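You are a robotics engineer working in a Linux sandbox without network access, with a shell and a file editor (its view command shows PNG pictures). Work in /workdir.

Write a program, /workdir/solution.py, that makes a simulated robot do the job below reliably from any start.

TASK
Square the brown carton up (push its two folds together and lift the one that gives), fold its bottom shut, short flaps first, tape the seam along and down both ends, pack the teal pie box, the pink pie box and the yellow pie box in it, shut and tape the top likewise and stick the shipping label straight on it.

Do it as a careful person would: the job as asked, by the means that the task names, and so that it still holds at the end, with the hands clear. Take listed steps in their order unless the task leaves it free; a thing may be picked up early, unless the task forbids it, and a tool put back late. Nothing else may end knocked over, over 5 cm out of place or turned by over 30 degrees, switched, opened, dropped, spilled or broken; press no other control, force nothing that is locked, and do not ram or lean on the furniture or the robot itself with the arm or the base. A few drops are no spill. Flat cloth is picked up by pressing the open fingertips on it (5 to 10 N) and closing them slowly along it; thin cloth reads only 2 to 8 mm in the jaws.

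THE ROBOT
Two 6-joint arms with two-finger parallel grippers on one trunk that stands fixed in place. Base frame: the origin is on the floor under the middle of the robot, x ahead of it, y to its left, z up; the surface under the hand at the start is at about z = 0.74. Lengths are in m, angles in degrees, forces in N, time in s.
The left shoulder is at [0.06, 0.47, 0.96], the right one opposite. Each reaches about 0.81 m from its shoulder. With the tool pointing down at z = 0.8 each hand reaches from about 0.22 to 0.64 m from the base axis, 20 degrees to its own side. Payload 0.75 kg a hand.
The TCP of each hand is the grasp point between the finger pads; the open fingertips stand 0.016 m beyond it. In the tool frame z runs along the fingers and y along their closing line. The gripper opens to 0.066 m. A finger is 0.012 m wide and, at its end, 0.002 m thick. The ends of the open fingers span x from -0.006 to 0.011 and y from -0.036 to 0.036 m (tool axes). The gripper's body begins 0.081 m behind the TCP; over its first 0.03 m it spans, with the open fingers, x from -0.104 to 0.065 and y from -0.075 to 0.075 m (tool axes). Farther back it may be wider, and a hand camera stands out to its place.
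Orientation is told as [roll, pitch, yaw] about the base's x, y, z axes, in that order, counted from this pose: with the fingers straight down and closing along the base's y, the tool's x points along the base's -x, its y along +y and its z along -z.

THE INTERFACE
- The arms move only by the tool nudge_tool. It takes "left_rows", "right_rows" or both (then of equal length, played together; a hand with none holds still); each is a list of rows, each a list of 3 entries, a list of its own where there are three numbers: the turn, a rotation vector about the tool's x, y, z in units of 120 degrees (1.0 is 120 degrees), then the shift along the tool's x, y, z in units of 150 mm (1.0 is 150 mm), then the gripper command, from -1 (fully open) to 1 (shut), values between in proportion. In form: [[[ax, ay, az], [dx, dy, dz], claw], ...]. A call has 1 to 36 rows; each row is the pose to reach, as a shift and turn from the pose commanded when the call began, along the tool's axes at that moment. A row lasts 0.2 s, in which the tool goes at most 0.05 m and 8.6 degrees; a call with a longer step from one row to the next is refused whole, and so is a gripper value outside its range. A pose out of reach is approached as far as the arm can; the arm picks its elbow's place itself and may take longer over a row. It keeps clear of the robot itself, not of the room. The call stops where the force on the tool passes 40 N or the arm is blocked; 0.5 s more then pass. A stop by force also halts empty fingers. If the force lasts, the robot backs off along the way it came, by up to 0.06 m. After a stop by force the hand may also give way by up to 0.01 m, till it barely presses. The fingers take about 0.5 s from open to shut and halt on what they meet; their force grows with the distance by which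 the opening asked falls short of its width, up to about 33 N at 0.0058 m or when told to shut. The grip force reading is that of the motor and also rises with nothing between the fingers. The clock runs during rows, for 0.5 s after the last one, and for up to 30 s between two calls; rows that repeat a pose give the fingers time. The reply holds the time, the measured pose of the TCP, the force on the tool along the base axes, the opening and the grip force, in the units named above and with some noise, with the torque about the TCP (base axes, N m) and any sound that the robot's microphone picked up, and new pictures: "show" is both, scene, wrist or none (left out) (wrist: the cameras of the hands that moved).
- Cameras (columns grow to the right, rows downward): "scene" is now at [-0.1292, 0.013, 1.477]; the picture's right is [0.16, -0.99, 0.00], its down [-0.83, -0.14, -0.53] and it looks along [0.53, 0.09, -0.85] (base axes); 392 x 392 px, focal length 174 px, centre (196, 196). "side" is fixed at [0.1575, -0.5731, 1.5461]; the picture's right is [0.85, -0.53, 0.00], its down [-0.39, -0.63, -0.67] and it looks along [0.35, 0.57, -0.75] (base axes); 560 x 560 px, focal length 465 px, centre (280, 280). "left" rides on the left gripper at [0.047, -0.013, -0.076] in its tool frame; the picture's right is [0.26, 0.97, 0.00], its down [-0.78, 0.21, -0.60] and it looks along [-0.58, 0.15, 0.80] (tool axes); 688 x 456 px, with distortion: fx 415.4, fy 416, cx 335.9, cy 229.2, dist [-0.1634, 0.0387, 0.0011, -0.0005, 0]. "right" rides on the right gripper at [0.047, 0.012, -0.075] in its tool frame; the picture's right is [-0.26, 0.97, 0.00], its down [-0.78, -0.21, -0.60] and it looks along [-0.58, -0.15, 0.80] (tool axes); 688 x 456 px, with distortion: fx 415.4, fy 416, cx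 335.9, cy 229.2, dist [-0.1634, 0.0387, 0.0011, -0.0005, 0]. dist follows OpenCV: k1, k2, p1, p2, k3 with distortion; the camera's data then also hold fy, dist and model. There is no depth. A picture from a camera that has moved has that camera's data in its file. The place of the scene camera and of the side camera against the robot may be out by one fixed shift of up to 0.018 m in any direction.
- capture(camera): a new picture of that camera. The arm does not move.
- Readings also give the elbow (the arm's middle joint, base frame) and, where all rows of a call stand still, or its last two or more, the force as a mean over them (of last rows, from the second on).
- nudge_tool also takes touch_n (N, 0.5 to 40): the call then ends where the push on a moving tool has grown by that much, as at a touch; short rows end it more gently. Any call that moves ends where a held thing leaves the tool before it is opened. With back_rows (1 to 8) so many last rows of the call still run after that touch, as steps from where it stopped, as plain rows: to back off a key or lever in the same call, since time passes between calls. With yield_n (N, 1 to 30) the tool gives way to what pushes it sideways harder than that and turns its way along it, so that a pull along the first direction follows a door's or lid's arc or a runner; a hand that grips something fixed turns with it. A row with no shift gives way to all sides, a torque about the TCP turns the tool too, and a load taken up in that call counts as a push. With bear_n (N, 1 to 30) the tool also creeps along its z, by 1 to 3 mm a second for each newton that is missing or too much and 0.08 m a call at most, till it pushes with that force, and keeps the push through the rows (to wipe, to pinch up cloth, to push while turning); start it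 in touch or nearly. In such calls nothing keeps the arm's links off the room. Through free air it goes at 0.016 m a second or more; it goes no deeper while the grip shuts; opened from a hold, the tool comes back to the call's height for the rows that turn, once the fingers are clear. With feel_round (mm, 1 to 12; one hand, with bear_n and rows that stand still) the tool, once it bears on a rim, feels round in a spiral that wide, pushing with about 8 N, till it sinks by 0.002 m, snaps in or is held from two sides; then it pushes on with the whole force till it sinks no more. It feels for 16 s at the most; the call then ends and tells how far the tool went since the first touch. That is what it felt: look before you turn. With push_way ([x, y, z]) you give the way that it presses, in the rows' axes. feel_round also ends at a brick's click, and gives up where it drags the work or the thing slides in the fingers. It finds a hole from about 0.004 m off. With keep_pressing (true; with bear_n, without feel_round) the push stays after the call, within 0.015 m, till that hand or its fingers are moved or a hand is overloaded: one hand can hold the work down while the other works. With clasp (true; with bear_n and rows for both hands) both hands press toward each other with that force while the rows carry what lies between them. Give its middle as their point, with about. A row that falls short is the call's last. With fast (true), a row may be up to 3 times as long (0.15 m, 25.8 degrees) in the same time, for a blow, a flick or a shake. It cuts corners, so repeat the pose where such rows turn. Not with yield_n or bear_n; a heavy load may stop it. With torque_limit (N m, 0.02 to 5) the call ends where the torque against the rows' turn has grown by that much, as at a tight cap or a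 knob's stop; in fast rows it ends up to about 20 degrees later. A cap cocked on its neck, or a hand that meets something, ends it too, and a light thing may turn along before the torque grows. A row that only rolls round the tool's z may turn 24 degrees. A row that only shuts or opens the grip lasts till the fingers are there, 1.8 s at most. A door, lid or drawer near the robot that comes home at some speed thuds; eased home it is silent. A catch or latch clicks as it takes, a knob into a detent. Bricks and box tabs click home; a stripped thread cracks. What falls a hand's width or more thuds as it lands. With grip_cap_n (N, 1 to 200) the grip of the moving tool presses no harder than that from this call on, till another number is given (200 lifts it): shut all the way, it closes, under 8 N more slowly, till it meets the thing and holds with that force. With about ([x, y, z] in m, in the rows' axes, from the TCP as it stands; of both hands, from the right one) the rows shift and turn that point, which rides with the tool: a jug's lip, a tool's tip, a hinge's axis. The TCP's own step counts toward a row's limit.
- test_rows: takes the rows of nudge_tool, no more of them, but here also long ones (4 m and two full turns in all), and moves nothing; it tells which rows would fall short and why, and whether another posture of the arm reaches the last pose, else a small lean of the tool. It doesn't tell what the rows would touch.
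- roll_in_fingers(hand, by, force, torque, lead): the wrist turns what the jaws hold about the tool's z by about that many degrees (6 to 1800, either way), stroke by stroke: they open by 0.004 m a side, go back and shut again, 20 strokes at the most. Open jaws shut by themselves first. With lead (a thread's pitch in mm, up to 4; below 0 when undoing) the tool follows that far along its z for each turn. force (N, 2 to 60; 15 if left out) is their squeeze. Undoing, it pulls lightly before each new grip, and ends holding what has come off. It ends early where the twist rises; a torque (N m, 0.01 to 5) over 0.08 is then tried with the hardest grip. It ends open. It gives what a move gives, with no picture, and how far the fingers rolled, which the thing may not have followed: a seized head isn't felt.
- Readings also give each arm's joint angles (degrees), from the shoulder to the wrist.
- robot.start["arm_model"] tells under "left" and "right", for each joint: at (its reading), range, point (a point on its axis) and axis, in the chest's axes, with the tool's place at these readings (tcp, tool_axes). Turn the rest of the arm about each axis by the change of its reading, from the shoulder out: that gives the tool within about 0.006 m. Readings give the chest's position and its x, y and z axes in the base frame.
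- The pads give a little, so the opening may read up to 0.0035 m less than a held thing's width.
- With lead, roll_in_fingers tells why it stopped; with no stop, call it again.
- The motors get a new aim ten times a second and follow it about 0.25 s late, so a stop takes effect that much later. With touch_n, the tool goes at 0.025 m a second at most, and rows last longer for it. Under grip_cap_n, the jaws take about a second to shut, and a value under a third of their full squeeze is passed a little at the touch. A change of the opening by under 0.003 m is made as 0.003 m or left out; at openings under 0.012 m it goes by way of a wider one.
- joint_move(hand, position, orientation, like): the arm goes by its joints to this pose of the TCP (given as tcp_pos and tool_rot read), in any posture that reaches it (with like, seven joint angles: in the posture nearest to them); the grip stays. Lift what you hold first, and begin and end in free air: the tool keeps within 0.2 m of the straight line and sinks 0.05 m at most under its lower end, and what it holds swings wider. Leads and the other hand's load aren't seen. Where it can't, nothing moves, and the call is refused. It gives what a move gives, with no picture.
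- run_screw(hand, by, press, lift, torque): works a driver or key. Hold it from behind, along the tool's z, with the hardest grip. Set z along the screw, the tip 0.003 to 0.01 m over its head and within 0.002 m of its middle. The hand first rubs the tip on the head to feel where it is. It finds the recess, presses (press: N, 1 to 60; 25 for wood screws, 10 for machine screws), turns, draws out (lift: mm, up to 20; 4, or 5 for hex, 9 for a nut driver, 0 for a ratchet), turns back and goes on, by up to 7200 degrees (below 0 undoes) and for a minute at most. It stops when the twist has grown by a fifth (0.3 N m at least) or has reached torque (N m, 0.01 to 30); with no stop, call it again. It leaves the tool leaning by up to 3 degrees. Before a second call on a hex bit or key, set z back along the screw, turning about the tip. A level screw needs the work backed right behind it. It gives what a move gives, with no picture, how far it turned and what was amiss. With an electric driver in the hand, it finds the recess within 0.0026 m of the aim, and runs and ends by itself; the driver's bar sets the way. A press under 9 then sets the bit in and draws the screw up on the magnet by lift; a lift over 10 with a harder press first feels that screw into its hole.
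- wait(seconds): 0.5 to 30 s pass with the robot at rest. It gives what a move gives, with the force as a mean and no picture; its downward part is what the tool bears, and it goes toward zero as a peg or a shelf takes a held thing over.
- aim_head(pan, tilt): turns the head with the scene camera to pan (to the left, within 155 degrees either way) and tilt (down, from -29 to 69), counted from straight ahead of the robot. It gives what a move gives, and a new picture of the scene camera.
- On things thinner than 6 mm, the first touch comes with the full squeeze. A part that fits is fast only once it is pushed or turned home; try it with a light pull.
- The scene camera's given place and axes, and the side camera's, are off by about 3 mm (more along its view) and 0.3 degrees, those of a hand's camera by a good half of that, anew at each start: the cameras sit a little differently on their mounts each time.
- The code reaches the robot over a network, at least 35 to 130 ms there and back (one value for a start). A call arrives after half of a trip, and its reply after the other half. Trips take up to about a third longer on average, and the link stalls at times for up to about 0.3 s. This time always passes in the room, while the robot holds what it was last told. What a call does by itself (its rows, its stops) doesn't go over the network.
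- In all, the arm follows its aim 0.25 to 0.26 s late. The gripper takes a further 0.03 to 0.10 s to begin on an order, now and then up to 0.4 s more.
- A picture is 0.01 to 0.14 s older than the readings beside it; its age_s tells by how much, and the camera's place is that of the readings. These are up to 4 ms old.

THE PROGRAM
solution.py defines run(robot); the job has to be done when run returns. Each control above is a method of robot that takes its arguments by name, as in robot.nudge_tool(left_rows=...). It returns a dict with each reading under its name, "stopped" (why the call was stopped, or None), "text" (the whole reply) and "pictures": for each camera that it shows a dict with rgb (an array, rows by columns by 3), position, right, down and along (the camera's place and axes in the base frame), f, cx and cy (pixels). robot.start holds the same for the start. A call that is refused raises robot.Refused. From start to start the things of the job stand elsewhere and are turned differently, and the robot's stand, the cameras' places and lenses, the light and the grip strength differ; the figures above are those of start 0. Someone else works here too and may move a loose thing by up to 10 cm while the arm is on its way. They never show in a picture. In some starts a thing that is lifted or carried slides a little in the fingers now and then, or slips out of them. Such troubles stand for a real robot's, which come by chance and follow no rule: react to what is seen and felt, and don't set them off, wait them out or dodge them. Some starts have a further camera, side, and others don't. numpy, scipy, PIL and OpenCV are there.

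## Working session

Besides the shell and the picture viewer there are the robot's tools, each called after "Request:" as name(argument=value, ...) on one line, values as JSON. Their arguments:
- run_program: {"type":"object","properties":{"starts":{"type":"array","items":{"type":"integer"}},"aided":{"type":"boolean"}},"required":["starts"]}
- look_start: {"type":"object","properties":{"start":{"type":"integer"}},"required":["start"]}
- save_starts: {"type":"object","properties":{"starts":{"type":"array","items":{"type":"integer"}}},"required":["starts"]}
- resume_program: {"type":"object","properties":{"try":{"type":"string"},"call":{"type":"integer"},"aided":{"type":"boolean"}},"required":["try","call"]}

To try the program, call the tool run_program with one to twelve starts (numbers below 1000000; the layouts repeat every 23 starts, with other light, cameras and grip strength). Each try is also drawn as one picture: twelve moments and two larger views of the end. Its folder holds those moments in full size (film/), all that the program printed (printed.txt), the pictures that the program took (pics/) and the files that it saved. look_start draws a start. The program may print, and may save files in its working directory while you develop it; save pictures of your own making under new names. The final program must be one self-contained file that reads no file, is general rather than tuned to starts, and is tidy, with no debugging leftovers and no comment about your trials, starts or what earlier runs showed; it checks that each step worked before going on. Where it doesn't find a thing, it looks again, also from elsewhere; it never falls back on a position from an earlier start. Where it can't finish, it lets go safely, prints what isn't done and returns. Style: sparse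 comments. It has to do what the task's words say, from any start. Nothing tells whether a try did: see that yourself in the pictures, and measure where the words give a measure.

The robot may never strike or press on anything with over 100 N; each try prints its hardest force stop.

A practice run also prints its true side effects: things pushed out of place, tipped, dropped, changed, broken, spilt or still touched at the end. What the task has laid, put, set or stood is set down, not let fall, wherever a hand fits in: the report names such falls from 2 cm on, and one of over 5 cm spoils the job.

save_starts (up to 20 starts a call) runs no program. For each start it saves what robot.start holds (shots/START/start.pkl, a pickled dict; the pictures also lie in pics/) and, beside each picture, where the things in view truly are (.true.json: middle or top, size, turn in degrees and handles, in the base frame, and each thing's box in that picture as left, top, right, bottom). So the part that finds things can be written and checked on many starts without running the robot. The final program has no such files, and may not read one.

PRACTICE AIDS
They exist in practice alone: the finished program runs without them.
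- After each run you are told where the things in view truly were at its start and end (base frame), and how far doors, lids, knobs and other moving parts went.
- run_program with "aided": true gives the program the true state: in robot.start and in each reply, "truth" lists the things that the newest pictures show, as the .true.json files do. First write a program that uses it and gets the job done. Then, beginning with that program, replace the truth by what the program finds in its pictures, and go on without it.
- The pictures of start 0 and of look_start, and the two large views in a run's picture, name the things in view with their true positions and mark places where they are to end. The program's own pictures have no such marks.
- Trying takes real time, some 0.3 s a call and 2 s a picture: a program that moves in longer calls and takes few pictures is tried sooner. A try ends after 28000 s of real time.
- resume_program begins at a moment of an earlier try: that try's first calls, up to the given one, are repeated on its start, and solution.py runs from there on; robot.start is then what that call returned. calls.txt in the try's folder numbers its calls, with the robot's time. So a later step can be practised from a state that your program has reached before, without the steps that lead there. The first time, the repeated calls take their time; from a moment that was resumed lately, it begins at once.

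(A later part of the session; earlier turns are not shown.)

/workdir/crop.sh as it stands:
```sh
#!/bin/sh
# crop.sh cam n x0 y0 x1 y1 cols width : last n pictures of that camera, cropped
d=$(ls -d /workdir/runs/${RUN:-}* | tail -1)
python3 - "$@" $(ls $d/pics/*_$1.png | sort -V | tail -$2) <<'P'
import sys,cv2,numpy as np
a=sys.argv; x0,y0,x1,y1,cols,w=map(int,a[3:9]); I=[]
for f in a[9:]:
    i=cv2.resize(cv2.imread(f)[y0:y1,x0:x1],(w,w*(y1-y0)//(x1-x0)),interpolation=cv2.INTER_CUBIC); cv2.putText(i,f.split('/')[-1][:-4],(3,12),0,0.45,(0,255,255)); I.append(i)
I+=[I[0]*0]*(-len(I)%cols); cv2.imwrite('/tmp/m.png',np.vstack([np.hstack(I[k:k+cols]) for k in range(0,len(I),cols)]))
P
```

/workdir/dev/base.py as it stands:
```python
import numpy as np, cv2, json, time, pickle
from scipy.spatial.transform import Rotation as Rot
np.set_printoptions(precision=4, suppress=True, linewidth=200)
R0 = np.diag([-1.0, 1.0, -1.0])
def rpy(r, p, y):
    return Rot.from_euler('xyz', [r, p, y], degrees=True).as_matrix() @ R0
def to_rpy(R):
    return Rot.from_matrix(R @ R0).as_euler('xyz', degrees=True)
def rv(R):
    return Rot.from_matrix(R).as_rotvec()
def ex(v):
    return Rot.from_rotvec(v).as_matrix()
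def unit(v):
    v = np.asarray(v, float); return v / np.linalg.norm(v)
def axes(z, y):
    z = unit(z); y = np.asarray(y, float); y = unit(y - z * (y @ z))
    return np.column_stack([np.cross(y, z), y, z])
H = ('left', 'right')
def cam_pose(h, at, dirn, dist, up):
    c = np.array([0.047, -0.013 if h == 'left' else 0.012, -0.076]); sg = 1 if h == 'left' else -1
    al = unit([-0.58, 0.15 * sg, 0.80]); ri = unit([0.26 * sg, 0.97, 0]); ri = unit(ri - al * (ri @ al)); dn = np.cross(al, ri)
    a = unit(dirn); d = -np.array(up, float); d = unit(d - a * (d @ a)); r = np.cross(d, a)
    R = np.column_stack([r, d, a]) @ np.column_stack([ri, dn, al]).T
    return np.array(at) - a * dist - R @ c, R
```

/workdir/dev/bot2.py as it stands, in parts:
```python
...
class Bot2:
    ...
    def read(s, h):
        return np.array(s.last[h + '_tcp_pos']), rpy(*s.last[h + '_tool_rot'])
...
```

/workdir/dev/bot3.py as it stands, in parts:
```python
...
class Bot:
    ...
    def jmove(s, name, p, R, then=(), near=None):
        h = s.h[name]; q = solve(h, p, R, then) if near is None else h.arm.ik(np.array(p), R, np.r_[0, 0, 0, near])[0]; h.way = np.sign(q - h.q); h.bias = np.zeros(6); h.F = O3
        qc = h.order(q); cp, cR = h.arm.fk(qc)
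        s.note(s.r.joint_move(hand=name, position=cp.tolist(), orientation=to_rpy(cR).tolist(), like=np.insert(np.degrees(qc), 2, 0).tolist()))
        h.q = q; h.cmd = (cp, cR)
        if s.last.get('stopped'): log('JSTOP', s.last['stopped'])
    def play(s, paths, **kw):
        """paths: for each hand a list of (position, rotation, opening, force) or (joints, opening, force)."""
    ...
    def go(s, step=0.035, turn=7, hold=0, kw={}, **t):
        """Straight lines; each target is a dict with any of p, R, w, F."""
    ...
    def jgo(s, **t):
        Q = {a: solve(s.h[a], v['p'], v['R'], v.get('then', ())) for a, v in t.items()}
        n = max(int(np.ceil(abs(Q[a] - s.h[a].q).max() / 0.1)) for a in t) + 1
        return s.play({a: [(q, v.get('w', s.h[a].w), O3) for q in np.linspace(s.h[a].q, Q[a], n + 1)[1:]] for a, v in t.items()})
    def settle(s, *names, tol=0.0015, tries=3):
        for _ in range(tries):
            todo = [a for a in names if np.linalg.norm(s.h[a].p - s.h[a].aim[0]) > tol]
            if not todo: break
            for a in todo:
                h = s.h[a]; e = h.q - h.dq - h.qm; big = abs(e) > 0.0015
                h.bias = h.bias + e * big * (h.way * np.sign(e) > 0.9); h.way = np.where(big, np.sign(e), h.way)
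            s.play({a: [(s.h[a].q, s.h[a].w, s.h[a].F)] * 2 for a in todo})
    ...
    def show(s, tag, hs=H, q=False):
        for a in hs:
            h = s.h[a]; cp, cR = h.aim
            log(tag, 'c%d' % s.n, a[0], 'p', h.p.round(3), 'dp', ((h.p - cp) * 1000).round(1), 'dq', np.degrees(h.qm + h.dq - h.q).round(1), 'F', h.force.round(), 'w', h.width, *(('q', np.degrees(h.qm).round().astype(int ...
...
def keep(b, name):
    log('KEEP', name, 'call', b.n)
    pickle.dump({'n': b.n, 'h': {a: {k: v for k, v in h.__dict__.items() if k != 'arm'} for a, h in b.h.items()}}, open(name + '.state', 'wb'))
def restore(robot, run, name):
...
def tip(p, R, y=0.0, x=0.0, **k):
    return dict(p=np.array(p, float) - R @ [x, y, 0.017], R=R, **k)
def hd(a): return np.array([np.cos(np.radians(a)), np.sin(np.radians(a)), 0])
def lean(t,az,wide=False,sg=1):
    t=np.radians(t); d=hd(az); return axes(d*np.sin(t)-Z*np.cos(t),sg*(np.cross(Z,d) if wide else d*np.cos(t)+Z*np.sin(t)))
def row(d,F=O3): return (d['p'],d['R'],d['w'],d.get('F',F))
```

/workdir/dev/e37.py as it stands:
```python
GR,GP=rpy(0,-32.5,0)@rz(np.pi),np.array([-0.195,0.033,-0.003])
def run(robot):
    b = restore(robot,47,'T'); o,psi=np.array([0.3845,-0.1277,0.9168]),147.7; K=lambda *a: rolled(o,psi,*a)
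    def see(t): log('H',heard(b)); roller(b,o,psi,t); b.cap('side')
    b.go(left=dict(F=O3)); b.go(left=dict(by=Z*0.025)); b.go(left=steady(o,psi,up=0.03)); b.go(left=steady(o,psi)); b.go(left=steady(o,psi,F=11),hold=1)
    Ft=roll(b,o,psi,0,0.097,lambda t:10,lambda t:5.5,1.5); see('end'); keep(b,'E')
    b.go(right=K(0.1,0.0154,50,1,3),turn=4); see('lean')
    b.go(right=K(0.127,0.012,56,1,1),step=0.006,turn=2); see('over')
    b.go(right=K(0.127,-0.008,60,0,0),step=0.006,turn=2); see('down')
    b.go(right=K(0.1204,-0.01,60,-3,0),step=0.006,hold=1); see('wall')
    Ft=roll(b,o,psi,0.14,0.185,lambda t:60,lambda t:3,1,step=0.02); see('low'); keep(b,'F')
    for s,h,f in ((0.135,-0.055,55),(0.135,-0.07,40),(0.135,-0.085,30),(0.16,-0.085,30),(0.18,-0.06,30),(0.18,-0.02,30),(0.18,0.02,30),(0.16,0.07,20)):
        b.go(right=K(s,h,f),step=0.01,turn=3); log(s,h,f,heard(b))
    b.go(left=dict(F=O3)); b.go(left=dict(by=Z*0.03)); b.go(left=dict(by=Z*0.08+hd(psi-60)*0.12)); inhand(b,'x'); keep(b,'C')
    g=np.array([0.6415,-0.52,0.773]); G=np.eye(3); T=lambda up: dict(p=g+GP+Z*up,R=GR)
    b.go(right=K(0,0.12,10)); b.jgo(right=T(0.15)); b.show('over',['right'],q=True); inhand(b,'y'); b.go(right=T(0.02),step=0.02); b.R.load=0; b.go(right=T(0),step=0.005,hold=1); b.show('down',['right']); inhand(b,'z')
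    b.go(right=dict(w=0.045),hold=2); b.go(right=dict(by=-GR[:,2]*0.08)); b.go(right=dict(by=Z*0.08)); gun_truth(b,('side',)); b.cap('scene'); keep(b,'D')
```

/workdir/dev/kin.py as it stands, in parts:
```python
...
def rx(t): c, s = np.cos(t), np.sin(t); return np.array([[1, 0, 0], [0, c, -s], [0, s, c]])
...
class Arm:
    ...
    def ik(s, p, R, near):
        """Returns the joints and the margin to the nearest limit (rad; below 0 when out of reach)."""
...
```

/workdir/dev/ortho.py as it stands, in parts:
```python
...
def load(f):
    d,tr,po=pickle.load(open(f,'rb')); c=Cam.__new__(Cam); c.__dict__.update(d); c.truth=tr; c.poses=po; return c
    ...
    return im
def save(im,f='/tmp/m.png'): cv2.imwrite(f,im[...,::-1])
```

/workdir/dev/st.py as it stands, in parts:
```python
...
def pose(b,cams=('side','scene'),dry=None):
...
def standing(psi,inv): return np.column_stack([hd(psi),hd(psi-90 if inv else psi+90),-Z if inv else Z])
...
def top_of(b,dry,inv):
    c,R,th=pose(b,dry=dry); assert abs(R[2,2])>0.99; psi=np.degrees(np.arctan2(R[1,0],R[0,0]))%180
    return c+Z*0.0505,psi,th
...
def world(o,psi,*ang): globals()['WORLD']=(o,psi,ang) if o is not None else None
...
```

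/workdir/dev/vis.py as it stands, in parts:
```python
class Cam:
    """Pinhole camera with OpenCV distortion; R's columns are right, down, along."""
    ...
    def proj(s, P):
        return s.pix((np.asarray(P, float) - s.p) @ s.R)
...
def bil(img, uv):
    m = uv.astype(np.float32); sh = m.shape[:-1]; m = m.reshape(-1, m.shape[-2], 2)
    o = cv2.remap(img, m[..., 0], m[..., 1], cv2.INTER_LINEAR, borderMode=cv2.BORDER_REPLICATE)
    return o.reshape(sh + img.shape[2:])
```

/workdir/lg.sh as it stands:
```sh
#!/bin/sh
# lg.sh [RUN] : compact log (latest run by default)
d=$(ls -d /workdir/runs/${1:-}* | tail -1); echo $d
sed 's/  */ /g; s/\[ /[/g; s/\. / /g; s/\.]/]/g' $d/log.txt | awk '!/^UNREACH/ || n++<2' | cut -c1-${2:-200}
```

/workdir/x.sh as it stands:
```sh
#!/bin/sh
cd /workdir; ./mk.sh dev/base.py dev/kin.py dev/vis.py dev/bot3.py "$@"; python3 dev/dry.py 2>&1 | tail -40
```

```bash
cd /workdir; cat dev/lay.py; python3 - <<'E'
import json,glob,pickle,numpy as np
for s in range(23):
    T={}
    for f in glob.glob(f'shots/{s}/pics/*.true.json'):
        d=json.load(open(f)); d=d if isinstance(d,list) else d.get('things',d)
        for t in d: T.setdefault(t['name'],t)
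    st=pickle.load(open(f'shots/{s}/start.pkl','rb'))
    g=lambda k: '%s %4.0f'%(np.round(T[k]['centre'][:2],3),T[k]['yaw']) if k in T else '-'
    if s==0: print(list(T))
    print(s,'C',g('brown carton'),'gun',g('red tape gun'),'tray',g('order tray'),'lab',g('shipping label'),'side' in st['pictures'])
E
```

```text
import json,glob,numpy as np,pickle
def layout(s):
    T={}
    for f in sorted(glob.glob('/workdir/shots/%d/pics/*.true.json'%s)):
        d=json.load(open(f)); d=d if isinstance(d,list) else d.get('things',d.get('truth'))
        for t in d:
            k=t['name']
            if k=='pie box': k='pie%.3f%.3f'%tuple(t['centre'][:2])
            T[k]=t
    return T
if __name__=='__main__':
    print(json.dumps({k:v for k,v in layout(22).items() if 'carton ' not in k})[:2500])
    for s in range(23):
        T=layout(s); f=lambda k:'(%.2f %.2f %4.0f)'%(*T[k].get('centre',T[k].get('top'))[:2],T[k].get('yaw',0)) if k in T else '(--)'
        print(s,'C',f('brown carton'),'tray',f('order tray'),'feed',f('label feeder'),'tool',f('tool tray'),'gun',f('red tape gun'),'leaf',f('leaflet'),'pies',*[f(k) for k in T if k.startswith('pie')])
['brown carton', 'pie box', 'brown carton inside', 'shipping label', 'brown carton left bottom flap', 'brown carton front bottom flap', 'order tray', 'brown carton back bottom flap', 'brown carton left wall', 'label feeder', 'brown carton right bottom flap', 'brown carton back wall', 'brown carton left top flap', 'brown carton right wall']
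0 C [ 0.454 -0.076] -101 gun - tray [0.441 0.214]  -83 lab [0.629 0.208] -119 True
1 C [ 0.462 -0.149]  -88 gun - tray [0.425 0.198] -106 lab [0.663 0.133] -123 True
2 C [ 0.515 -0.115]  -90 gun - tray [0.452 0.223]   -2 lab [0.67 0.11]  -90 True
3 C [ 0.476 -0.087]  -95 gun - tray [0.426 0.206] -102 lab [0.652 0.129]  -71 True
4 C [ 0.461 -0.075]  -87 gun - tray [0.447 0.185]   85 lab [0.625 0.059]  -72 True
5 C [ 0.471 -0.101] -105 gun - tray [0.436 0.277]  -89 lab [0.654 0.136]  -79 True
6 C [ 0.451 -0.12 ]  -81 gun - tray - lab [0.663 0.181] -102 True
7 C [ 0.441 -0.059]  -82 gun - tray [0.412 0.213]  -94 lab [0.645 0.194]  -70 True
8 C [ 0.363 -0.083]  -91 gun - tray [0.395 0.227] -111 lab [0.597 0.147]  -99 True
9 C [ 0.429 -0.1  ] -103 gun - tray [0.451 0.194]  -92 lab [0.67  0.162] -119 True
10 C [ 0.374 -0.115]  -76 gun - tray [0.4   0.222] -116 lab [0.609 0.12 ] -102 True
11 C [ 0.403 -0.126]  -64 gun - tray [0.414 0.197] -108 lab [0.611 0.119]  -92 True
12 C [ 0.476 -0.132] -100 gun - tray [0.459 0.151]    3 lab [0.651 0.117]  -73 True
13 C [ 0.451 -0.072]  -96 gun - tray [0.465 0.203]  -93 lab [0.66  0.127]  -89 True
14 C [ 0.42 -0.09] -118 gun - tray [0.408 0.204]   13 lab [0.625 0.117]  -68 True
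15 C [ 0.394 -0.13 ]  -44 gun - tray [0.375 0.213]    3 lab [0.557 0.175]  -90 True
16 C [ 0.477 -0.13 ]  -89 gun - tray [0.392 0.172]  169 lab [0.607 0.113] -108 True
17 C [ 0.454 -0.095]  -94 gun - tray [0.432 0.248]   -7 lab [0.615 0.063]  -91 True
18 C [ 0.473 -0.077]  -68 gun - tray [0.418 0.199]  -76 lab [0.661 0.119]  -85 True
19 C [ 0.498 -0.134] -120 gun - tray [0.451 0.179]  -93 lab [0.658 0.121]  -77 True
20 C [ 0.488 -0.084] -112 gun - tray [0.43  0.205]  -90 lab [0.62 0.16]  -90 True
21 C [ 0.465 -0.065]  -90 gun - tray [0.43  0.205]  -90 lab [0.62 0.16]  -90 True
22 C [ 0.465 -0.065]  -90 gun - tray [0.43  0.205]  -90 lab [0.62 0.16]  -90 True
```

```bash
cd /workdir; cat dev/ortho.py; ls shots/3/pics; python3 - <<'E'
import pickle,numpy as np,cv2
exec(open('dev/base.py').read()+open('dev/vis.py').read())
I=[]
for s in range(24):
    if s==23: I.append(I[0]*0); break
    st=pickle.load(open(f'shots/{s}/start.pkl','rb')); c=Cam(st['pictures']['scene'])
    X,Y=np.meshgrid(np.arange(0.85,0.15,-0.004),np.arange(0.5,-0.8,-0.004),indexing='ij')
    im=bil(np.ascontiguousarray(c.rgb),c.proj(np.stack([X,Y,X*0+0.76],-1)))[...,::-1].copy(); cv2.putText(im,str(s),(3,14),0,0.5,(0,255,255)); I.append(im)
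cv2.imwrite('/tmp/m.png',np.vstack([np.hstack(I[k:k+4]) for k in range(0,24,4)]))
E
```

```text
for f in ('base','kin','vis'): exec(open(f'/workdir/dev/{f}.py').read())
def load(f):
    d,tr,po=pickle.load(open(f,'rb')); c=Cam.__new__(Cam); c.__dict__.update(d); c.truth=tr; c.poses=po; return c
def ortho(c,o,ex_,ey,xr,yr,res=0.0005,grid=0.01,gain=1.0):
    xs=np.arange(xr[0],xr[1],res); ys=np.arange(yr[0],yr[1],res)
    P=np.array(o)+xs[None,:,None]*np.array(ex_)+ys[:,None,None]*np.array(ey)
    uv=c.proj(P).astype(np.float32); im=cv2.remap(c.rgb,uv[...,0],uv[...,1],cv2.INTER_CUBIC)
    im=np.clip(255*(im/255.)**(1/gain),0,255).astype(np.uint8)
    if grid:
        g=im.copy()
        for x in np.arange(np.ceil(xr[0]/grid),xr[1]/grid):
            X=int(round((x*grid-xr[0])/res)); cv2.line(g,(X,0),(X,9999),(0,255,255) if x%5 else (0,255,0),1)
        for y in np.arange(np.ceil(yr[0]/grid),yr[1]/grid):
            Y=int(round((y*grid-yr[0])/res)); cv2.line(g,(0,Y),(9999,Y),(0,255,255) if y%5 else (0,255,0),1)
        im=cv2.addWeighted(im,.78,g,.22,0)
        for x in np.arange(np.ceil(xr[0]/grid/5),xr[1]/grid/5): cv2.putText(im,'%d'%round(x*grid*5000),(int((x*grid*5-xr[0])/res)+2,12),0,.4,(255,255,0))
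        for y in np.arange(np.ceil(yr[0]/grid/5),yr[1]/grid/5): cv2.putText(im,'%d'%round(y*grid*5000),(2,int((y*grid*5-yr[0])/res)-2),0,.4,(255,255,0))
    return im
def save(im,f='/tmp/m.png'): cv2.imwrite(f,im[...,::-1])
000_left.json
000_left.png
000_left.true.json
000_right.json
000_right.png
000_right.true.json
000_scene.json
000_scene.png
000_scene.true.json
000_side.json
000_side.png
000_side.true.json
```

View /tmp/m.png

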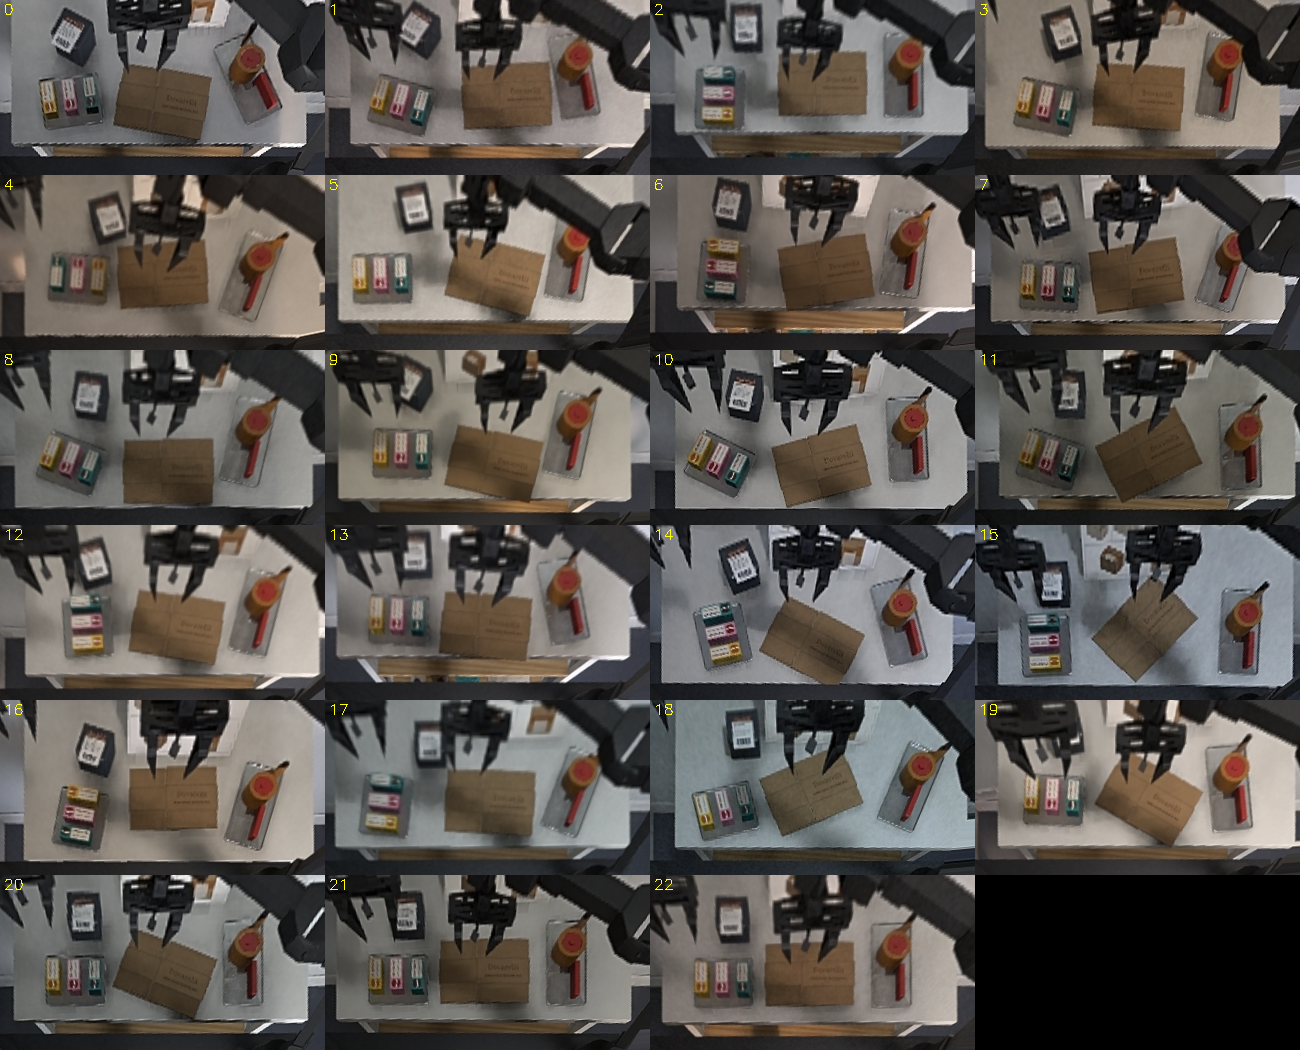

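```bash
cd /workdir; python3 - <<'E'
s=open('dev/e37.py').read()
s=s.replace("T=lambda up: dict(p=g+GP+Z*up,R=GR)","T=lambda up: dict(p=g+GP+Z*up,R=rx(np.radians(-12))@GR)")
s=s.replace("b.jgo(right=T(0.15));","b.jgo(right=dict(T(0.15),then=[T(u) for u in (0.1,0.07,0.05,0.03,0)]));")
s=s.replace("by=-GR[:,2]*0.08","by=-b.R.R[:,2]*0.08")
open('dev/e37.py','w').write(s)
E
./x.sh dev/st.py dev/e37.py; grep " q " /tmp/dry/log.txt
```

```text
run c224 b.go(left=dict(F=O3)); b.go(le | lstraight 234
run c257 b.go(right=K(0,0.12,10)); b.jg | rgun -27
run c258 b.go(right=K(0,0.12,10)); b.jg | rgun -47
run c259 b.go(right=dict(w=0.045),hold= | rgun -51
run c260 b.go(right=dict(w=0.045),hold= | rgun -29
over c257 r p [ 0.446 -0.487  0.92 ] dp [0. 0. 0.] dq [-0. -0.  0.  0. -0. -0.] F [-0.  0. -1.] w 0.0661 q [   3   -4  131  -30   24 -152]
```

Request:
resume_program(try="047_start22", call=222, aided=true)

```text
start 22: the program ran to its end; ended at 313 s after 45 calls; force stops 0; side effects: none; picture: runs/049_start22/film.png
truly, at the start (base frame, m): brown carton middle [0.465, -0.065, 0.742], turned -90.0 degrees; pie box middle [0.43, 0.125, 0.762], turned 0.0 degrees; brown carton inside top [0.42, -0.065, 0.818], turned -90.0 degrees; pie box middle [0.43, 0.205, 0.762], turned 0.0 degrees; pie box middle [0.43, 0.285, 0.762], turned 0.0 degrees; shipping label middle [0.62, 0.16, 0.815], turned -90.0 degrees; order tray middle [0.43, 0.205, 0.745], turned -90.0 degrees; brown carton left bottom flap middle [0.38, -0.035, 0.748], turned to 0.0 degrees (shut 90.0, open 0.0); brown carton front bottom flap middle [0.376, -0.065, 0.742], turned to 0.0 degrees (shut 90.0, open 0.0); brown carton back bottom flap middle [0.376, -0.215, 0.751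], turned to 0.0 degrees (shut 90.0, open 0.0); brown carton left wall middle [0.465, -0.035, 0.748], turned to 2.0 degrees (shut 90.0, open 0.0); brown carton right bottom flap middle [0.38, -0.245, 0.744], turned to -0.0 degrees (shut 90.0, open 0.0); brown carton back wall middle [0.465, -0.215, 0.751], turned to 178.0 degrees (shut 90.0, open 0.0); brown carton right wall middle [0.465, -0.245, 0.744], turned to 2.0 degrees (shut 90.0, open 0.0); label feeder middle [0.646, 0.16, 0.777], turned -90.0 degrees; brown carton left top flap middle [0.55, -0.035, 0.748], turned to 0.0 degrees (shut 90.0, open 0.0)
truly, at the end (base frame, m): brown carton middle [0.342, -0.19, 0.866], turned -32.0 degrees; pie box middle [0.43, 0.125, 0.762], turned 0.0 degrees; brown carton inside top [0.383, -0.125, 0.911], turned -32.0 degrees; pie box middle [0.43, 0.205, 0.762], turned 0.0 degrees; pie box middle [0.43, 0.285, 0.762], turned 0.0 degrees; shipping label middle [0.62, 0.16, 0.815], turned -90.0 degrees; red tape gun middle [0.497, -0.481, 0.773], turned -2.0 degrees; tool tray middle [0.5, -0.47, 0.745], turned -90.0 degrees; brown carton back bottom flap middle [0.409, -0.096, 0.917], turned to 90.3 degrees (shut 90.0, open 0.0); brown carton back wall middle [0.429, -0.064, 0.866], turned to 92.6 degrees (shut 90.0, open 0.0); brown carton left bottom flap middle [0.326, -0.092, 0.913], turned to 90.0 degrees (shut 90.0, open 0.0); brown carton left wall middle [0.295, -0.07, 0.866], turned to 87.4 degrees (shut 90.0, open 0.0); brown carton front bottom flap middle [0.362, -0.158, 0.917], turned to 90.3 degrees (shut 90.0, open 0.0); brown carton right bottom flap middle [0.444, -0.162, 0.913], turned to 90.0 degrees (shut 90.0, open 0.0); brown carton right wall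 middle [0.476, -0.184, 0.866], turned to 87.4 degrees (shut 90.0, open 0.0); brown carton left top flap middle [0.295, -0.07, 0.782], turned to 0.0 degrees (shut 90.0, open 0.0)
truly, parts that move: brown carton left bottom flap turns from 90 (shut) to 0 (open) degrees: 0 at the start, 0 to 90 on the way, 90 at the end; brown carton front bottom flap turns from 90 (shut) to 0 (open) degrees: 0 at the start, 0 to 90.3 on the way, 90.3 at the end; brown carton back bottom flap turns from 90 (shut) to 0 (open) degrees: 0 at the start, 0 to 90.3 on the way, 90.3 at the end; brown carton left wall turns from 90 (shut) to 0 (open) degrees: 2 at the start, 2 to 87.4 on the way, 87.4 at the end; brown carton right bottom flap turns from 90 (shut) to 0 (open) degrees: -0 at the start, -0 to 90 on the way, 90 at the end; brown carton back wall turns from 90 (shut) to 0 (open) degrees: 178 at the start, 92.6 to 178 on the way, 92.6 at the end; brown carton right wall turns from 90 (shut) to 0 (open) degrees: 2 at the start, 2 to 87.4 on the way, 87.4 at the end; brown carton left top flap turns from 90 (shut) to 0 (open) degrees: 0 at the start, 0 to 0 on the way, 0 at the end
```

```bash
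cd /workdir; ./lg.sh "" 150; ./crop.sh side 9 130 170 330 370 5 300; cp /tmp/m.png /tmp/a.png; ./crop.sh scene 1 130 150 330 300 1 900
```

```text
/workdir/runs/049_start22
roll c228 t 25 m 29 gap -2.2 off -1.8 Ft 1.5 Fl 0.0 ex n,t,l [-1.1 0 -0.7] rip 0.0217
roll c229 t 50 m 53 gap -2.4 off -0.9 Ft 1.5 Fl -0.4 ex n,t,l [-1 0.2 -1.2] rip 0.0217
roll c230 t 75 m 79 gap -2.4 off -1.8 Ft 1.6 Fl -1.0 ex n,t,l [-0 -0.2 -0.5] rip 0.0217
roll c231 t 97 m 96 gap -2.4 off -3.3 Ft 1.5 Fl -1.2 ex n,t,l [2.3 0.3 1.2] rip 0.0217
H rip
end c231 s,off,h [96.3 -3.3 13 ] phi 11.2 F [-2 -4 3] L [-10 10 22]
KEEP E call 232
H 
lean c233 s,off,h [105.1 -0.2 11.3] phi 50.3 F [-4 -6 -3] L [-11 9 22]
H 
over c235 s,off,h [133.6 4.4 12.7] phi 55.9 F [-7 -7 -5] L [-10 9 22]
H 
down c237 s,off,h [121.1 4.1 -0.6] phi 61.8 F [-1 -0 -1] L [-12 9 22]
H rip
wall c239 s,off,h [114.1 7.5 -3.2] phi 60.0 F [13 8 -6] L [-10 9 22]
roll c241 t 160 m 160 gap -6.9 off 4.4 Ft 1.0 Fl 0.0 ex n,t,l [-1.2 -2.6 -5.2] rip 0.022
roll c242 t 180 m 184 gap -7.4 off -0.4 Ft 0.0 Fl -2.6 ex n,t,l [-1.4 -3.3 -3.6] rip 0.022
roll c243 t 185 m 188 gap -8.1 off -1.8 Ft 0.0 Fl -3.0 ex n,t,l [-1.3 -2.8 -2.5] 0.0223
H 
low c243 s,off,h [112.3 -1.8 -57.8] phi 59.4 F [4 1 -0] L [-10 9 22]
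KEEP F call 244
0.135 -0.055 55 
0.135 -0.07 40 
0.135 -0.085 30 
0.16 -0.085 30 
0.18 -0.06 30 
0.18 -0.02 30 
TEXT ['heard: snap']
0.18 0.02 30 snap
0.16 0.07 20 
x c256 GP [-197.3 32.8 -2.2] pitch 31.3 wchk 12.1 tilt 90 w 0.022
KEEP C call 256
over c258 r p [0.448 -0.485 0.916] dp [1.7 1.6 -4.2] dq [0.1 0.7 0.4 -1.5 -1.4 0.4] F [1 0 1] w 0.022 q [3 -4 131 -31 23 -152]
y c259 GP [-196.6 33.1 -3 ] pitch 46.9 wchk 17.4 tilt 19 w 0.022
down c261 r p [0.446 -0.495 0.773] dp [-0.3 -7.7 3.4] dq [-1 -0.6 0.3 0.5 0.3 0 ] F [-10 -3 18] w 0.0229
z c262 GP [-193.9 32.5 -4 ] pitch 31.5 wchk 21.8 tilt 6 w 0.0229
gun [0.497, -0.481, 0.773] -2.0 0 [[0.403, -0.495, 0.773]]
KEEP D call 267
```

View /tmp/m.png

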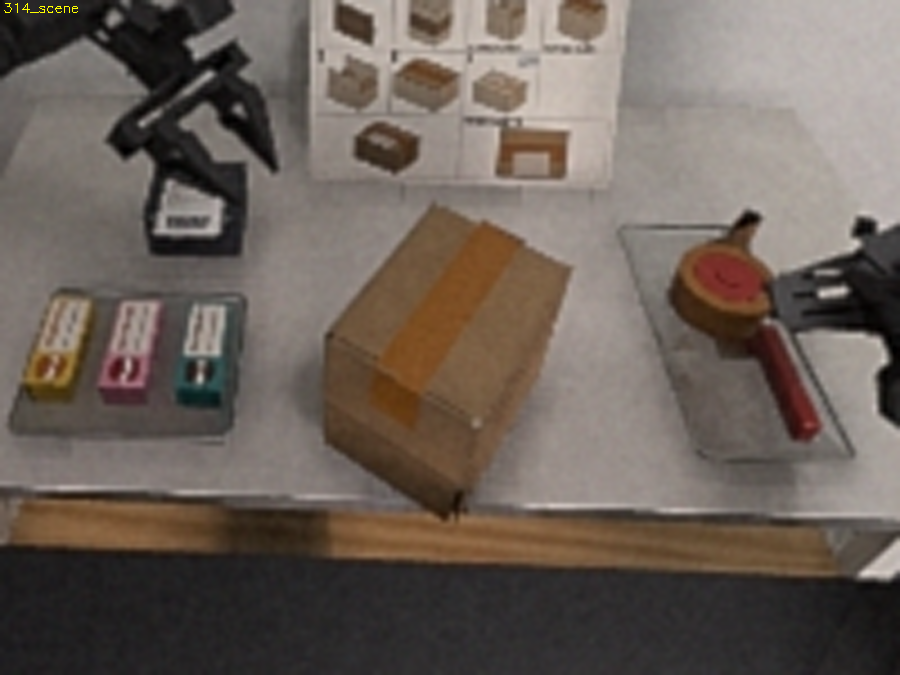

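```bash
cd /workdir
cat dev/geo.py; cat >> dev/st.py <<'E'
def turned(psi,phi): return ex(hd(psi)*np.radians(phi))@standing(psi,True)
def end_tool(c,A,sg,al,flip,w,gap=0,F=0):
    """Tips on the end wall at the sg end of a carton with axes A; al leans the tool toward the opening."""
    N=sg*A[:,0]; al=np.radians(al); R=axes(-N*np.cos(al)+A[:,2]*np.sin(al),flip*A[:,1])
    x=-0.004 if R[:,0]@N>0 else 0.006; x*=min(1,abs(al)/0.15)
    return tip(c+N*(0.1084+gap),R,x=x,w=w,F=-N*F)
def flip_pose(x,y,z,psi,phi,al,gap=0,F=0,fl=1,fr=1):
    c=np.array([x,y,z]); return dict(left=end_tool(c,turned(psi,0),1,35,fl,0,gap,F),right=end_tool(c,turned(psi,phi),-1,al,fr,0.06,gap,F))
def path2(keys,f,step=0.02,turn=5):
    out={'left':[],'right':[]}
    for k0,k1 in zip(keys,keys[1:]):
        k0,k1=np.array(k0,float),np.array(k1,float); a,c=f(*k0),f(*k1)
        n=int(max(max(np.linalg.norm(a[h]['p']-c[h]['p'])/step,np.degrees(np.linalg.norm(rv(a[h]['R'].T@c[h]['R'])))/turn) for h in a))+1
        for k in np.arange(1,n+1)/n:
            for h,d in f(*(k0+(k1-k0)*k)).items(): out[h].append(d)
    return {h:v for h,v in out.items() if v}
def trace(h,P):
    best=None
    for n4 in (-1.5,0,1.5):
        for n5 in (-1,1):
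            for n6 in (-2,0,2):
                q=np.array([0,0,0,n4,n5,n6]); Q=[]; M=9
                for d in P: q,m=h.arm.ik(d['p'],d['R'],q); Q.append(q); M=min(M,m,abs(q[4]))
                if best is None or M>best[0]: best=(M,np.degrees(Q))
    return best
E
cat > /tmp/t.py <<'E'
def run(robot):
    b=restore(robot,49,'D')
    for dr in (1,-1):
      for fr in (1,-1):
        for am in (-30,0,30):
            K=[(.385,-.127,.858,148,0,35),(.385,-.127,.875,148,0,35),(.39,-.1,.91,90,0,35),(.39,-.1,.91,90,dr*90,am),(.39,-.1,.91,90,dr*180,-35),(.38,-.07,.802,80,dr*180,-35)]
            P=path2(K,lambda *k: flip_pose(*k,fr=fr)); m,Q=trace(b.R,P['right']); print(dr,fr,am,round(m,2),Q.min(0).round()[2:],Q.max(0).round()[2:])
    for fl in (1,-1):
        P=path2(K,lambda *k: flip_pose(*k,fl=fl)); m,Q=trace(b.L,P['left']); print(fl,round(m,2),Q.min(0).round()[2:],Q.max(0).round()[2:],P['left'][0]['R'][:,0].round(2))
E
./x.sh dev/st.py /tmp/t.py
```

```text
def corners(x, y, z): return np.array([[a, b, c] for a in x for b in y for c in z]) / 1000
def shell(x, y, z, d=9):
    g = [np.linspace(*v, max(2, int(abs(v[1] - v[0]) / d) + 1)) for v in (x, y, z)]; P = corners(*g) * 1000
    return P[sum((P[:, i] == v[0]) | (P[:, i] == v[1]) for i, v in enumerate((x, y, z))) > 0] / 1000
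_C = {}
def parts(name, w=0.066):
    """Points on the outline of a gripper, in its tool frame."""
    h = round(w * 500); k = (name, h)
    if k not in _C:
        cam = (-33, 8) if name == 'left' else (-8, 33); zs = np.r_[17, 10, np.arange(2, -72, -9)]; f = lambda z, v: np.interp(-z, [-17, 14, 45, 72], v)
        F = np.concatenate([corners(np.linspace(f(z, [-4, -16, -28, -28]), f(z, [6, 17, 28, 28]), 3), [s * (h + f(z, v)) for s in (-1, 1) for v in ([2, 14, 27, 27], [0, 0, 6, 6])], [z]) for z in zs])
        _C[k] = dict(tip=F[F[:, 2] > -0.02], fing=F[F[:, 2] <= -0.02], rail=shell((-22, 22), (-76, 76), (-96, -72)), cam=shell((35, 58), cam, (-90, -68)), hous=shell((-120, -40), (-24, 24), (-135, -95)), wrist=shell((-35, 35), (-35, 35), (-230, -96), 14))
    return _C[k]
def hull(name, w=0.066): return np.concatenate(list(parts(name, w).values()))
def box_gap(X, lo, hi):
    d = np.maximum(np.array(lo) - X, X - np.array(hi)); return np.linalg.norm(np.maximum(d, 0), axis=-1) + np.minimum(d.max(-1), 0)
ENV = dict(body=([-1, -1, 0], [0.18, 1, 0.84]), table=([0.2, -1, 0], [1, 1, 0.738]), pies=([0.25, 0.075, 0], [0.6, 0.4, 0.78]), feeder=([0.5, 0.04, 0], [0.78, 0.3, 0.815]), gun=([0.33, -0.6, 0], [0.68, -0.39, 0.8]), leaf=([0.72, -0.45, 0], [1, 0.05, 1.0]))
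def limb(arm, name, q, w=0.066):
    p, R, el, wr = arm.fk(q, True); return p + hull(name, w) @ R.T, np.linspace(el, wr, 12)
def gaps(arm, name, q, w=0.066):
    G, F = limb(arm, name, q, w)
    return {k: min(box_gap(G, *v).min(), box_gap(F, *v).min() - 0.03) for k, v in ENV.items()}
from scipy.spatial import cKDTree
def apart(A, B):
    d = lambda U, V: cKDTree(U).query(V)[0].min()
    return min(d(A[0], B[0]) - 0.004, d(A[0], B[1]) - 0.035, d(A[1], B[0]) - 0.035, d(A[1], B[1]) - 0.07)
def plates(o, psi, ang):
    """Carton as oriented boxes; ang: left short, right short, far long, near long."""
    a = np.array([np.cos(np.radians(psi)), np.sin(np.radians(psi)), 0]); Z = np.array([0, 0, 1.]); bb = np.cross(a, Z); out = {}
    for k, n, t, half, wid, dz in (('L', a, ang[0], 0.105, 0.072, -0.004), ('R', -a, ang[1], 0.105, 0.072, -0.004), ('F', bb, ang[2], 0.075, 0.105, 0), ('N', -bb, ang[3], 0.075, 0.105, 0)):
        h = o + n * half + Z * dz; u = np.cross(Z, n); out['wall' + k] = (h, np.column_stack([u, Z, n]), [-wid, -0.2, 0], [wid, 0, 0.0034])
        if t is not None:
            t = np.radians(t); out['flap' + k] = (h, np.column_stack([u, Z * np.cos(t) - n * np.sin(t), n * np.cos(t) + Z * np.sin(t)]), [-wid, 0, 0], [wid, 0.076, 0.0034])
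    return out
1 1 -30 -0.25 [  24. -135. -119. -125.] [145. -43. -46.  56.]
1 1 0 -0.25 [  24. -135. -119. -125.] [134. -73. -46.  56.]
1 1 30 -0.25 [  24. -135. -119. -125.] [133. -73. -46.  56.]
1 -1 -30 0.03 [  25.   45.   46. -125.] [145. 137. 119.  56.]
1 -1 0 0.03 [  25.   45.   46. -125.] [134. 107. 119.  56.]
1 -1 30 0.03 [  25.   45.   46. -125.] [133. 107. 119.  56.]
-1 1 -30 0.01 [  24.   45.   46. -155.] [133. 107. 119.  62.]
-1 1 0 0.01 [  24.   45.   46. -155.] [134. 107. 119.  62.]
-1 1 30 0.01 [  24.   45.   46. -155.] [145. 137. 119.  62.]
-1 -1 -30 -0.24 [  25. -135. -119. -156.] [133. -73. -46.  62.]
-1 -1 0 -0.24 [  25. -135. -119. -156.] [134. -73. -46.  62.]
-1 -1 30 -0.24 [  25. -135. -119. -156.] [145. -43. -46.  62.]
1 0.14 [  94. -105.  -49.  -72.] [112. 101.  -8.  76.] [-0.49  0.3  -0.82]
-1 -1.33 [  95. -105.  -49. -251.] [ 113.  101.   -9. -105.] [ 0.49 -0.3   0.82]
```

```bash
cd /workdir; python3 - <<'E'
s=open('dev/st.py').read()
a=s.index('def turned'); b=s.index('def path2')
s=s[:a]+'''def wall_tool(c,psi,sg,phi,al,flip,w,gap=0,F=0):
    """Tips on the long wall at the sg side (+1: far) of a carton that is turned by phi about that wall's normal."""
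    N=sg*hd(psi-90); A=ex(hd(psi-90)*np.radians(phi)); al=np.radians(al); R=axes(-N*np.cos(al)-A@Z*np.sin(al),flip*A@hd(psi))
    x=-0.004 if R[:,0]@N>0 else 0.006; x*=min(1,abs(al)/0.15)
    return tip(c+N*(0.0784+gap),R,x=x,w=w,F=-N*F)
def flip_pose(x,y,z,psi,phi,al,gap=0,F=0,fl=1,fr=1,drive='right'):
    c=np.array([x,y,z]); T=lambda h,sg,f: wall_tool(c,psi,sg,*((phi,al,f,0.06) if h==drive else (0,35,f,0)),gap,F)
    return dict(left=T('left',1,fl),right=T('right',-1,fr))
'''+s[b:]
open('dev/st.py','w').write(s)
E
cat > /tmp/t.py <<'E'
def run(robot):
    b=restore(robot,49,'D'); print(np.degrees(b.R.arm.rng).round().T)
    for drive,other in (H,H[::-1]):
      for dr in (1,-1):
       for fr in (1,-1):
        for am in (-25,0,25):
            K=[(.385,-.127,.858,148,0,35),(.385,-.127,.875,148,0,35),(.39,-.1,.92,180,0,35),(.39,-.1,.92,180,dr*90,am),(.39,-.1,.92,180,dr*180,-35),(.37,-.07,.802,185,dr*180,-35)]
            P=path2(K,lambda *k: flip_pose(*k,fr=fr,fl=fr,drive=drive)); m,Q=trace(b.h[drive],P[drive])
            if m>0: print(drive,dr,fr,am,round(m,2),Q.min(0).round()[1:],Q.max(0).round()[1:],P[drive][0]['R'][2,0].round(1))
      for fl in (1,-1):
        P=path2(K,lambda *k: flip_pose(*k,fl=fl,fr=fl,drive=drive)); m,Q=trace(b.h[other],P[other]); print(other,fl,round(m,2),Q.min(0).round()[1:],Q.max(0).round()[1:],P[other][0]['R'][2,0].round(1))
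E
./x.sh dev/st.py /tmp/t.py
```

```text
[[-175. -104.    2. -175. -105. -175.]
 [ 175.   70.  178.  175.  126.  175.]]
left 1 1 -25 0.07 [  25.   30. -125.  -81. -101.] [ 66. 113. -17. -24.  83.] 0.8
left 1 1 0 0.07 [  27.   30. -125.  -81.  -99.] [ 66. 108. -46. -32.  83.] 0.8
left 1 1 25 0.07 [  28.   30. -125.  -82.  -99.] [ 66. 107. -55. -34.  83.] 0.8
left 1 -1 -25 0.07 [  25.   30.   55.   25. -100.] [ 66. 113. 163.  81.  82.] -0.8
left 1 -1 0 0.07 [ 27.  30.  55.  32. -98.] [ 66. 108. 133.  81.  82.] -0.8
left 1 -1 25 0.07 [ 28.  30.  55.  34. -98.] [ 66. 108. 125.  82.  82.] -0.8
left -1 1 -25 0.07 [  28.   30.   55.   34. -137.] [ 66. 107. 125.  82.  89.] 0.8
left -1 1 0 0.07 [  27.   30.   55.   32. -137.] [ 66. 108. 133.  81.  89.] 0.8
left -1 1 25 0.07 [  25.   30.   55.   25. -137.] [ 66. 113. 163.  81.  89.] 0.8
left -1 -1 -25 0.07 [  28.   30. -125.  -82. -137.] [ 66. 108. -55. -34.  89.] -0.8
left -1 -1 0 0.07 [  27.   30. -125.  -81. -137.] [ 66. 108. -46. -32.  89.] -0.8
left -1 -1 25 0.07 [  25.   30. -125.  -81. -137.] [ 66. 113. -17. -24.  89.] -0.8
right 1 0.52 [   3.  117. -108.  -55.   25.] [ 32. 147. -43. -30.  60.] -0.8
right -1 0.53 [  3. 117.  72.  30.  24.] [ 32. 147. 137.  55.  60.] 0.8
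right 1 1 -25 0.34 [   3.  116.   72.   30. -155.] [ 32. 147. 137.  85.  60.] -0.8
right 1 1 0 0.34 [   3.  113.   72.   30. -155.] [ 32. 147. 137.  85.  60.] -0.8
right 1 1 25 0.34 [   3.  100.   68.   30. -155.] [ 40. 147. 137.  98.  60.] -0.8
right 1 -1 -25 0.33 [   3.  117. -108.  -86. -156.] [ 32. 147. -43. -30.  60.] 0.8
right 1 -1 0 0.33 [   3.  113. -108.  -85. -156.] [ 32. 147. -43. -30.  60.] 0.8
right 1 -1 25 0.13 [   3.  101. -112.  -98. -156.] [ 40. 147. -43. -30.  60.] 0.8
right -1 1 -25 0.13 [   3.  101. -112.  -98. -142.] [ 40. 147. -43. -30.  60.] -0.8
right -1 1 0 0.34 [   3.  113. -108.  -85. -142.] [ 32. 147. -43. -30.  60.] -0.8
right -1 1 25 0.34 [   3.  117. -108.  -86. -142.] [ 32. 147. -43. -30.  60.] -0.8
right -1 -1 -25 0.49 [   3.  100.   68.   30. -142.] [ 40. 147. 137.  98.  60.] 0.8
right -1 -1 0 0.53 [   3.  113.   72.   30. -142.] [ 32. 147. 137.  85.  60.] 0.8
right -1 -1 25 0.53 [   3.  116.   72.   30. -142.] [ 32. 147. 137.  85.  60.] 0.8
left 1 0.07 [  29.   30. -125.  -81. -137.] [ 66. 108. -72. -34. -91.] 0.8
left -1 0.07 [  29.   30. -125.  -81.   43.] [ 66. 107. -73. -34.  89.] -0.8
```

```bash
cd /workdir; python3 - <<'E'
s=open('dev/st.py').read()
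a=s.index('def flip_pose'); b=s.index('def path2')
s=s[:a]+'''def flip_pose(x,y,z,psi,phi,al,gap=0,F=0):
    c=np.array([x,y,z]); N=hd(psi-90); R=lean(55,275,True,-1)
    return dict(left=tip(c+N*(0.0784+0.002+gap),R,x=-0.004,w=0,F=-N*F),right=wall_tool(c,psi,-1,phi,al,-1,0.06,gap,F))
'''+s[b:]
open('dev/st.py','w').write(s)
E
cat > dev/e38.py <<'E'
def run(robot):
    b=restore(robot,49,'D'); o,psi,th=top_of(b,(np.array([0.385,-0.127,0.8665]),standing(148,True),88),True); F=4; world(o,psi,90,90,90,90)
    K=[(*o[:2],.858,psi,0,35,0,F),(*o[:2],.878,psi,0,35,0,F),(.39,-.1,.925,180,0,35,0,F),(.39,-.1,.925,180,-90,10,0,F),(.39,-.1,.925,180,-180,-35,0,F),(.37,-.07,.82,182,-180,-35,0,F),(.37,-.07,.800,182,-180,-35,0,F)]
    P=path2(K,flip_pose); d=flip_pose(*K[0][:6],0.04)
    for h in H: b.jmove(h,d[h]['p']+Z*0.08,d[h]['R'],then=P[h])
    b.go(**d); b.go(**flip_pose(*K[0][:6],0.004),step=0.015); b.settle(*H); b.go(**flip_pose(*K[0]),hold=2); b.show('clasp',q=True); pose(b,('side',)); world(None,0)
    for i in range(len(K)-1):
        b.play({h:[row(d) for d in v] for h,v in path2(K[i:i+2],flip_pose,0.012,4).items()}); b.show(str(i)); pose(b,('side','scene') if i==2 else ('side',))
    b.go(**flip_pose(*K[-1][:6]),hold=1); b.go(**flip_pose(*K[-1][:6],0.04)); b.go(left=dict(by=Z*0.12),right=dict(by=Z*0.1)); pose(b); keep(b,'P')
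E
./x.sh dev/st.py dev/e38.py; grep " q " /tmp/dry/log.txt
```

```text
run c277 b.play({h:[row(d) for d in v]  | lpies -11
run c278 b.go(**flip_pose(*K[-1][:6]),h | lpies -11
run c279 b.go(**flip_pose(*K[-1][:6]),h | lpies -11
clasp c272 l p [ 0.427 -0.047  0.871] dp [0. 0. 0.] dq [-0. -0.  0.  0.  0.  0.] F [-0. -1.  0.] w 0.0661 q [46 42 80 74 31 83]
clasp c272 r p [ 0.334 -0.208  0.863] dp [0. 0. 0.] dq [-0. -0. -0. -0.  0.  0.] F [-0.  0. -1.] w 0.0661 q [ 33   7 148 143  34  21]
```

```bash
cd /workdir; sed -i 's/R=lean(55,275,True,-1)/R=lean(55,275,True,1)/' dev/st.py; ./x.sh dev/st.py dev/e38.py; grep " q " /tmp/dry/log.txt
```

```text
clasp c272 l p [ 0.426 -0.043  0.864] dp [-0. -0.  0.] dq [ 0. -0.  0. -0.  0.  0.] F [-0. -1.  0.] w 0.0661 q [  45   42   81   76   31 -100]
clasp c272 r p [ 0.334 -0.208  0.863] dp [0. 0. 0.] dq [-0. -0. -0. -0.  0.  0.] F [-0.  0. -1.] w 0.0661 q [ 33   7 148 143  34  21]
```

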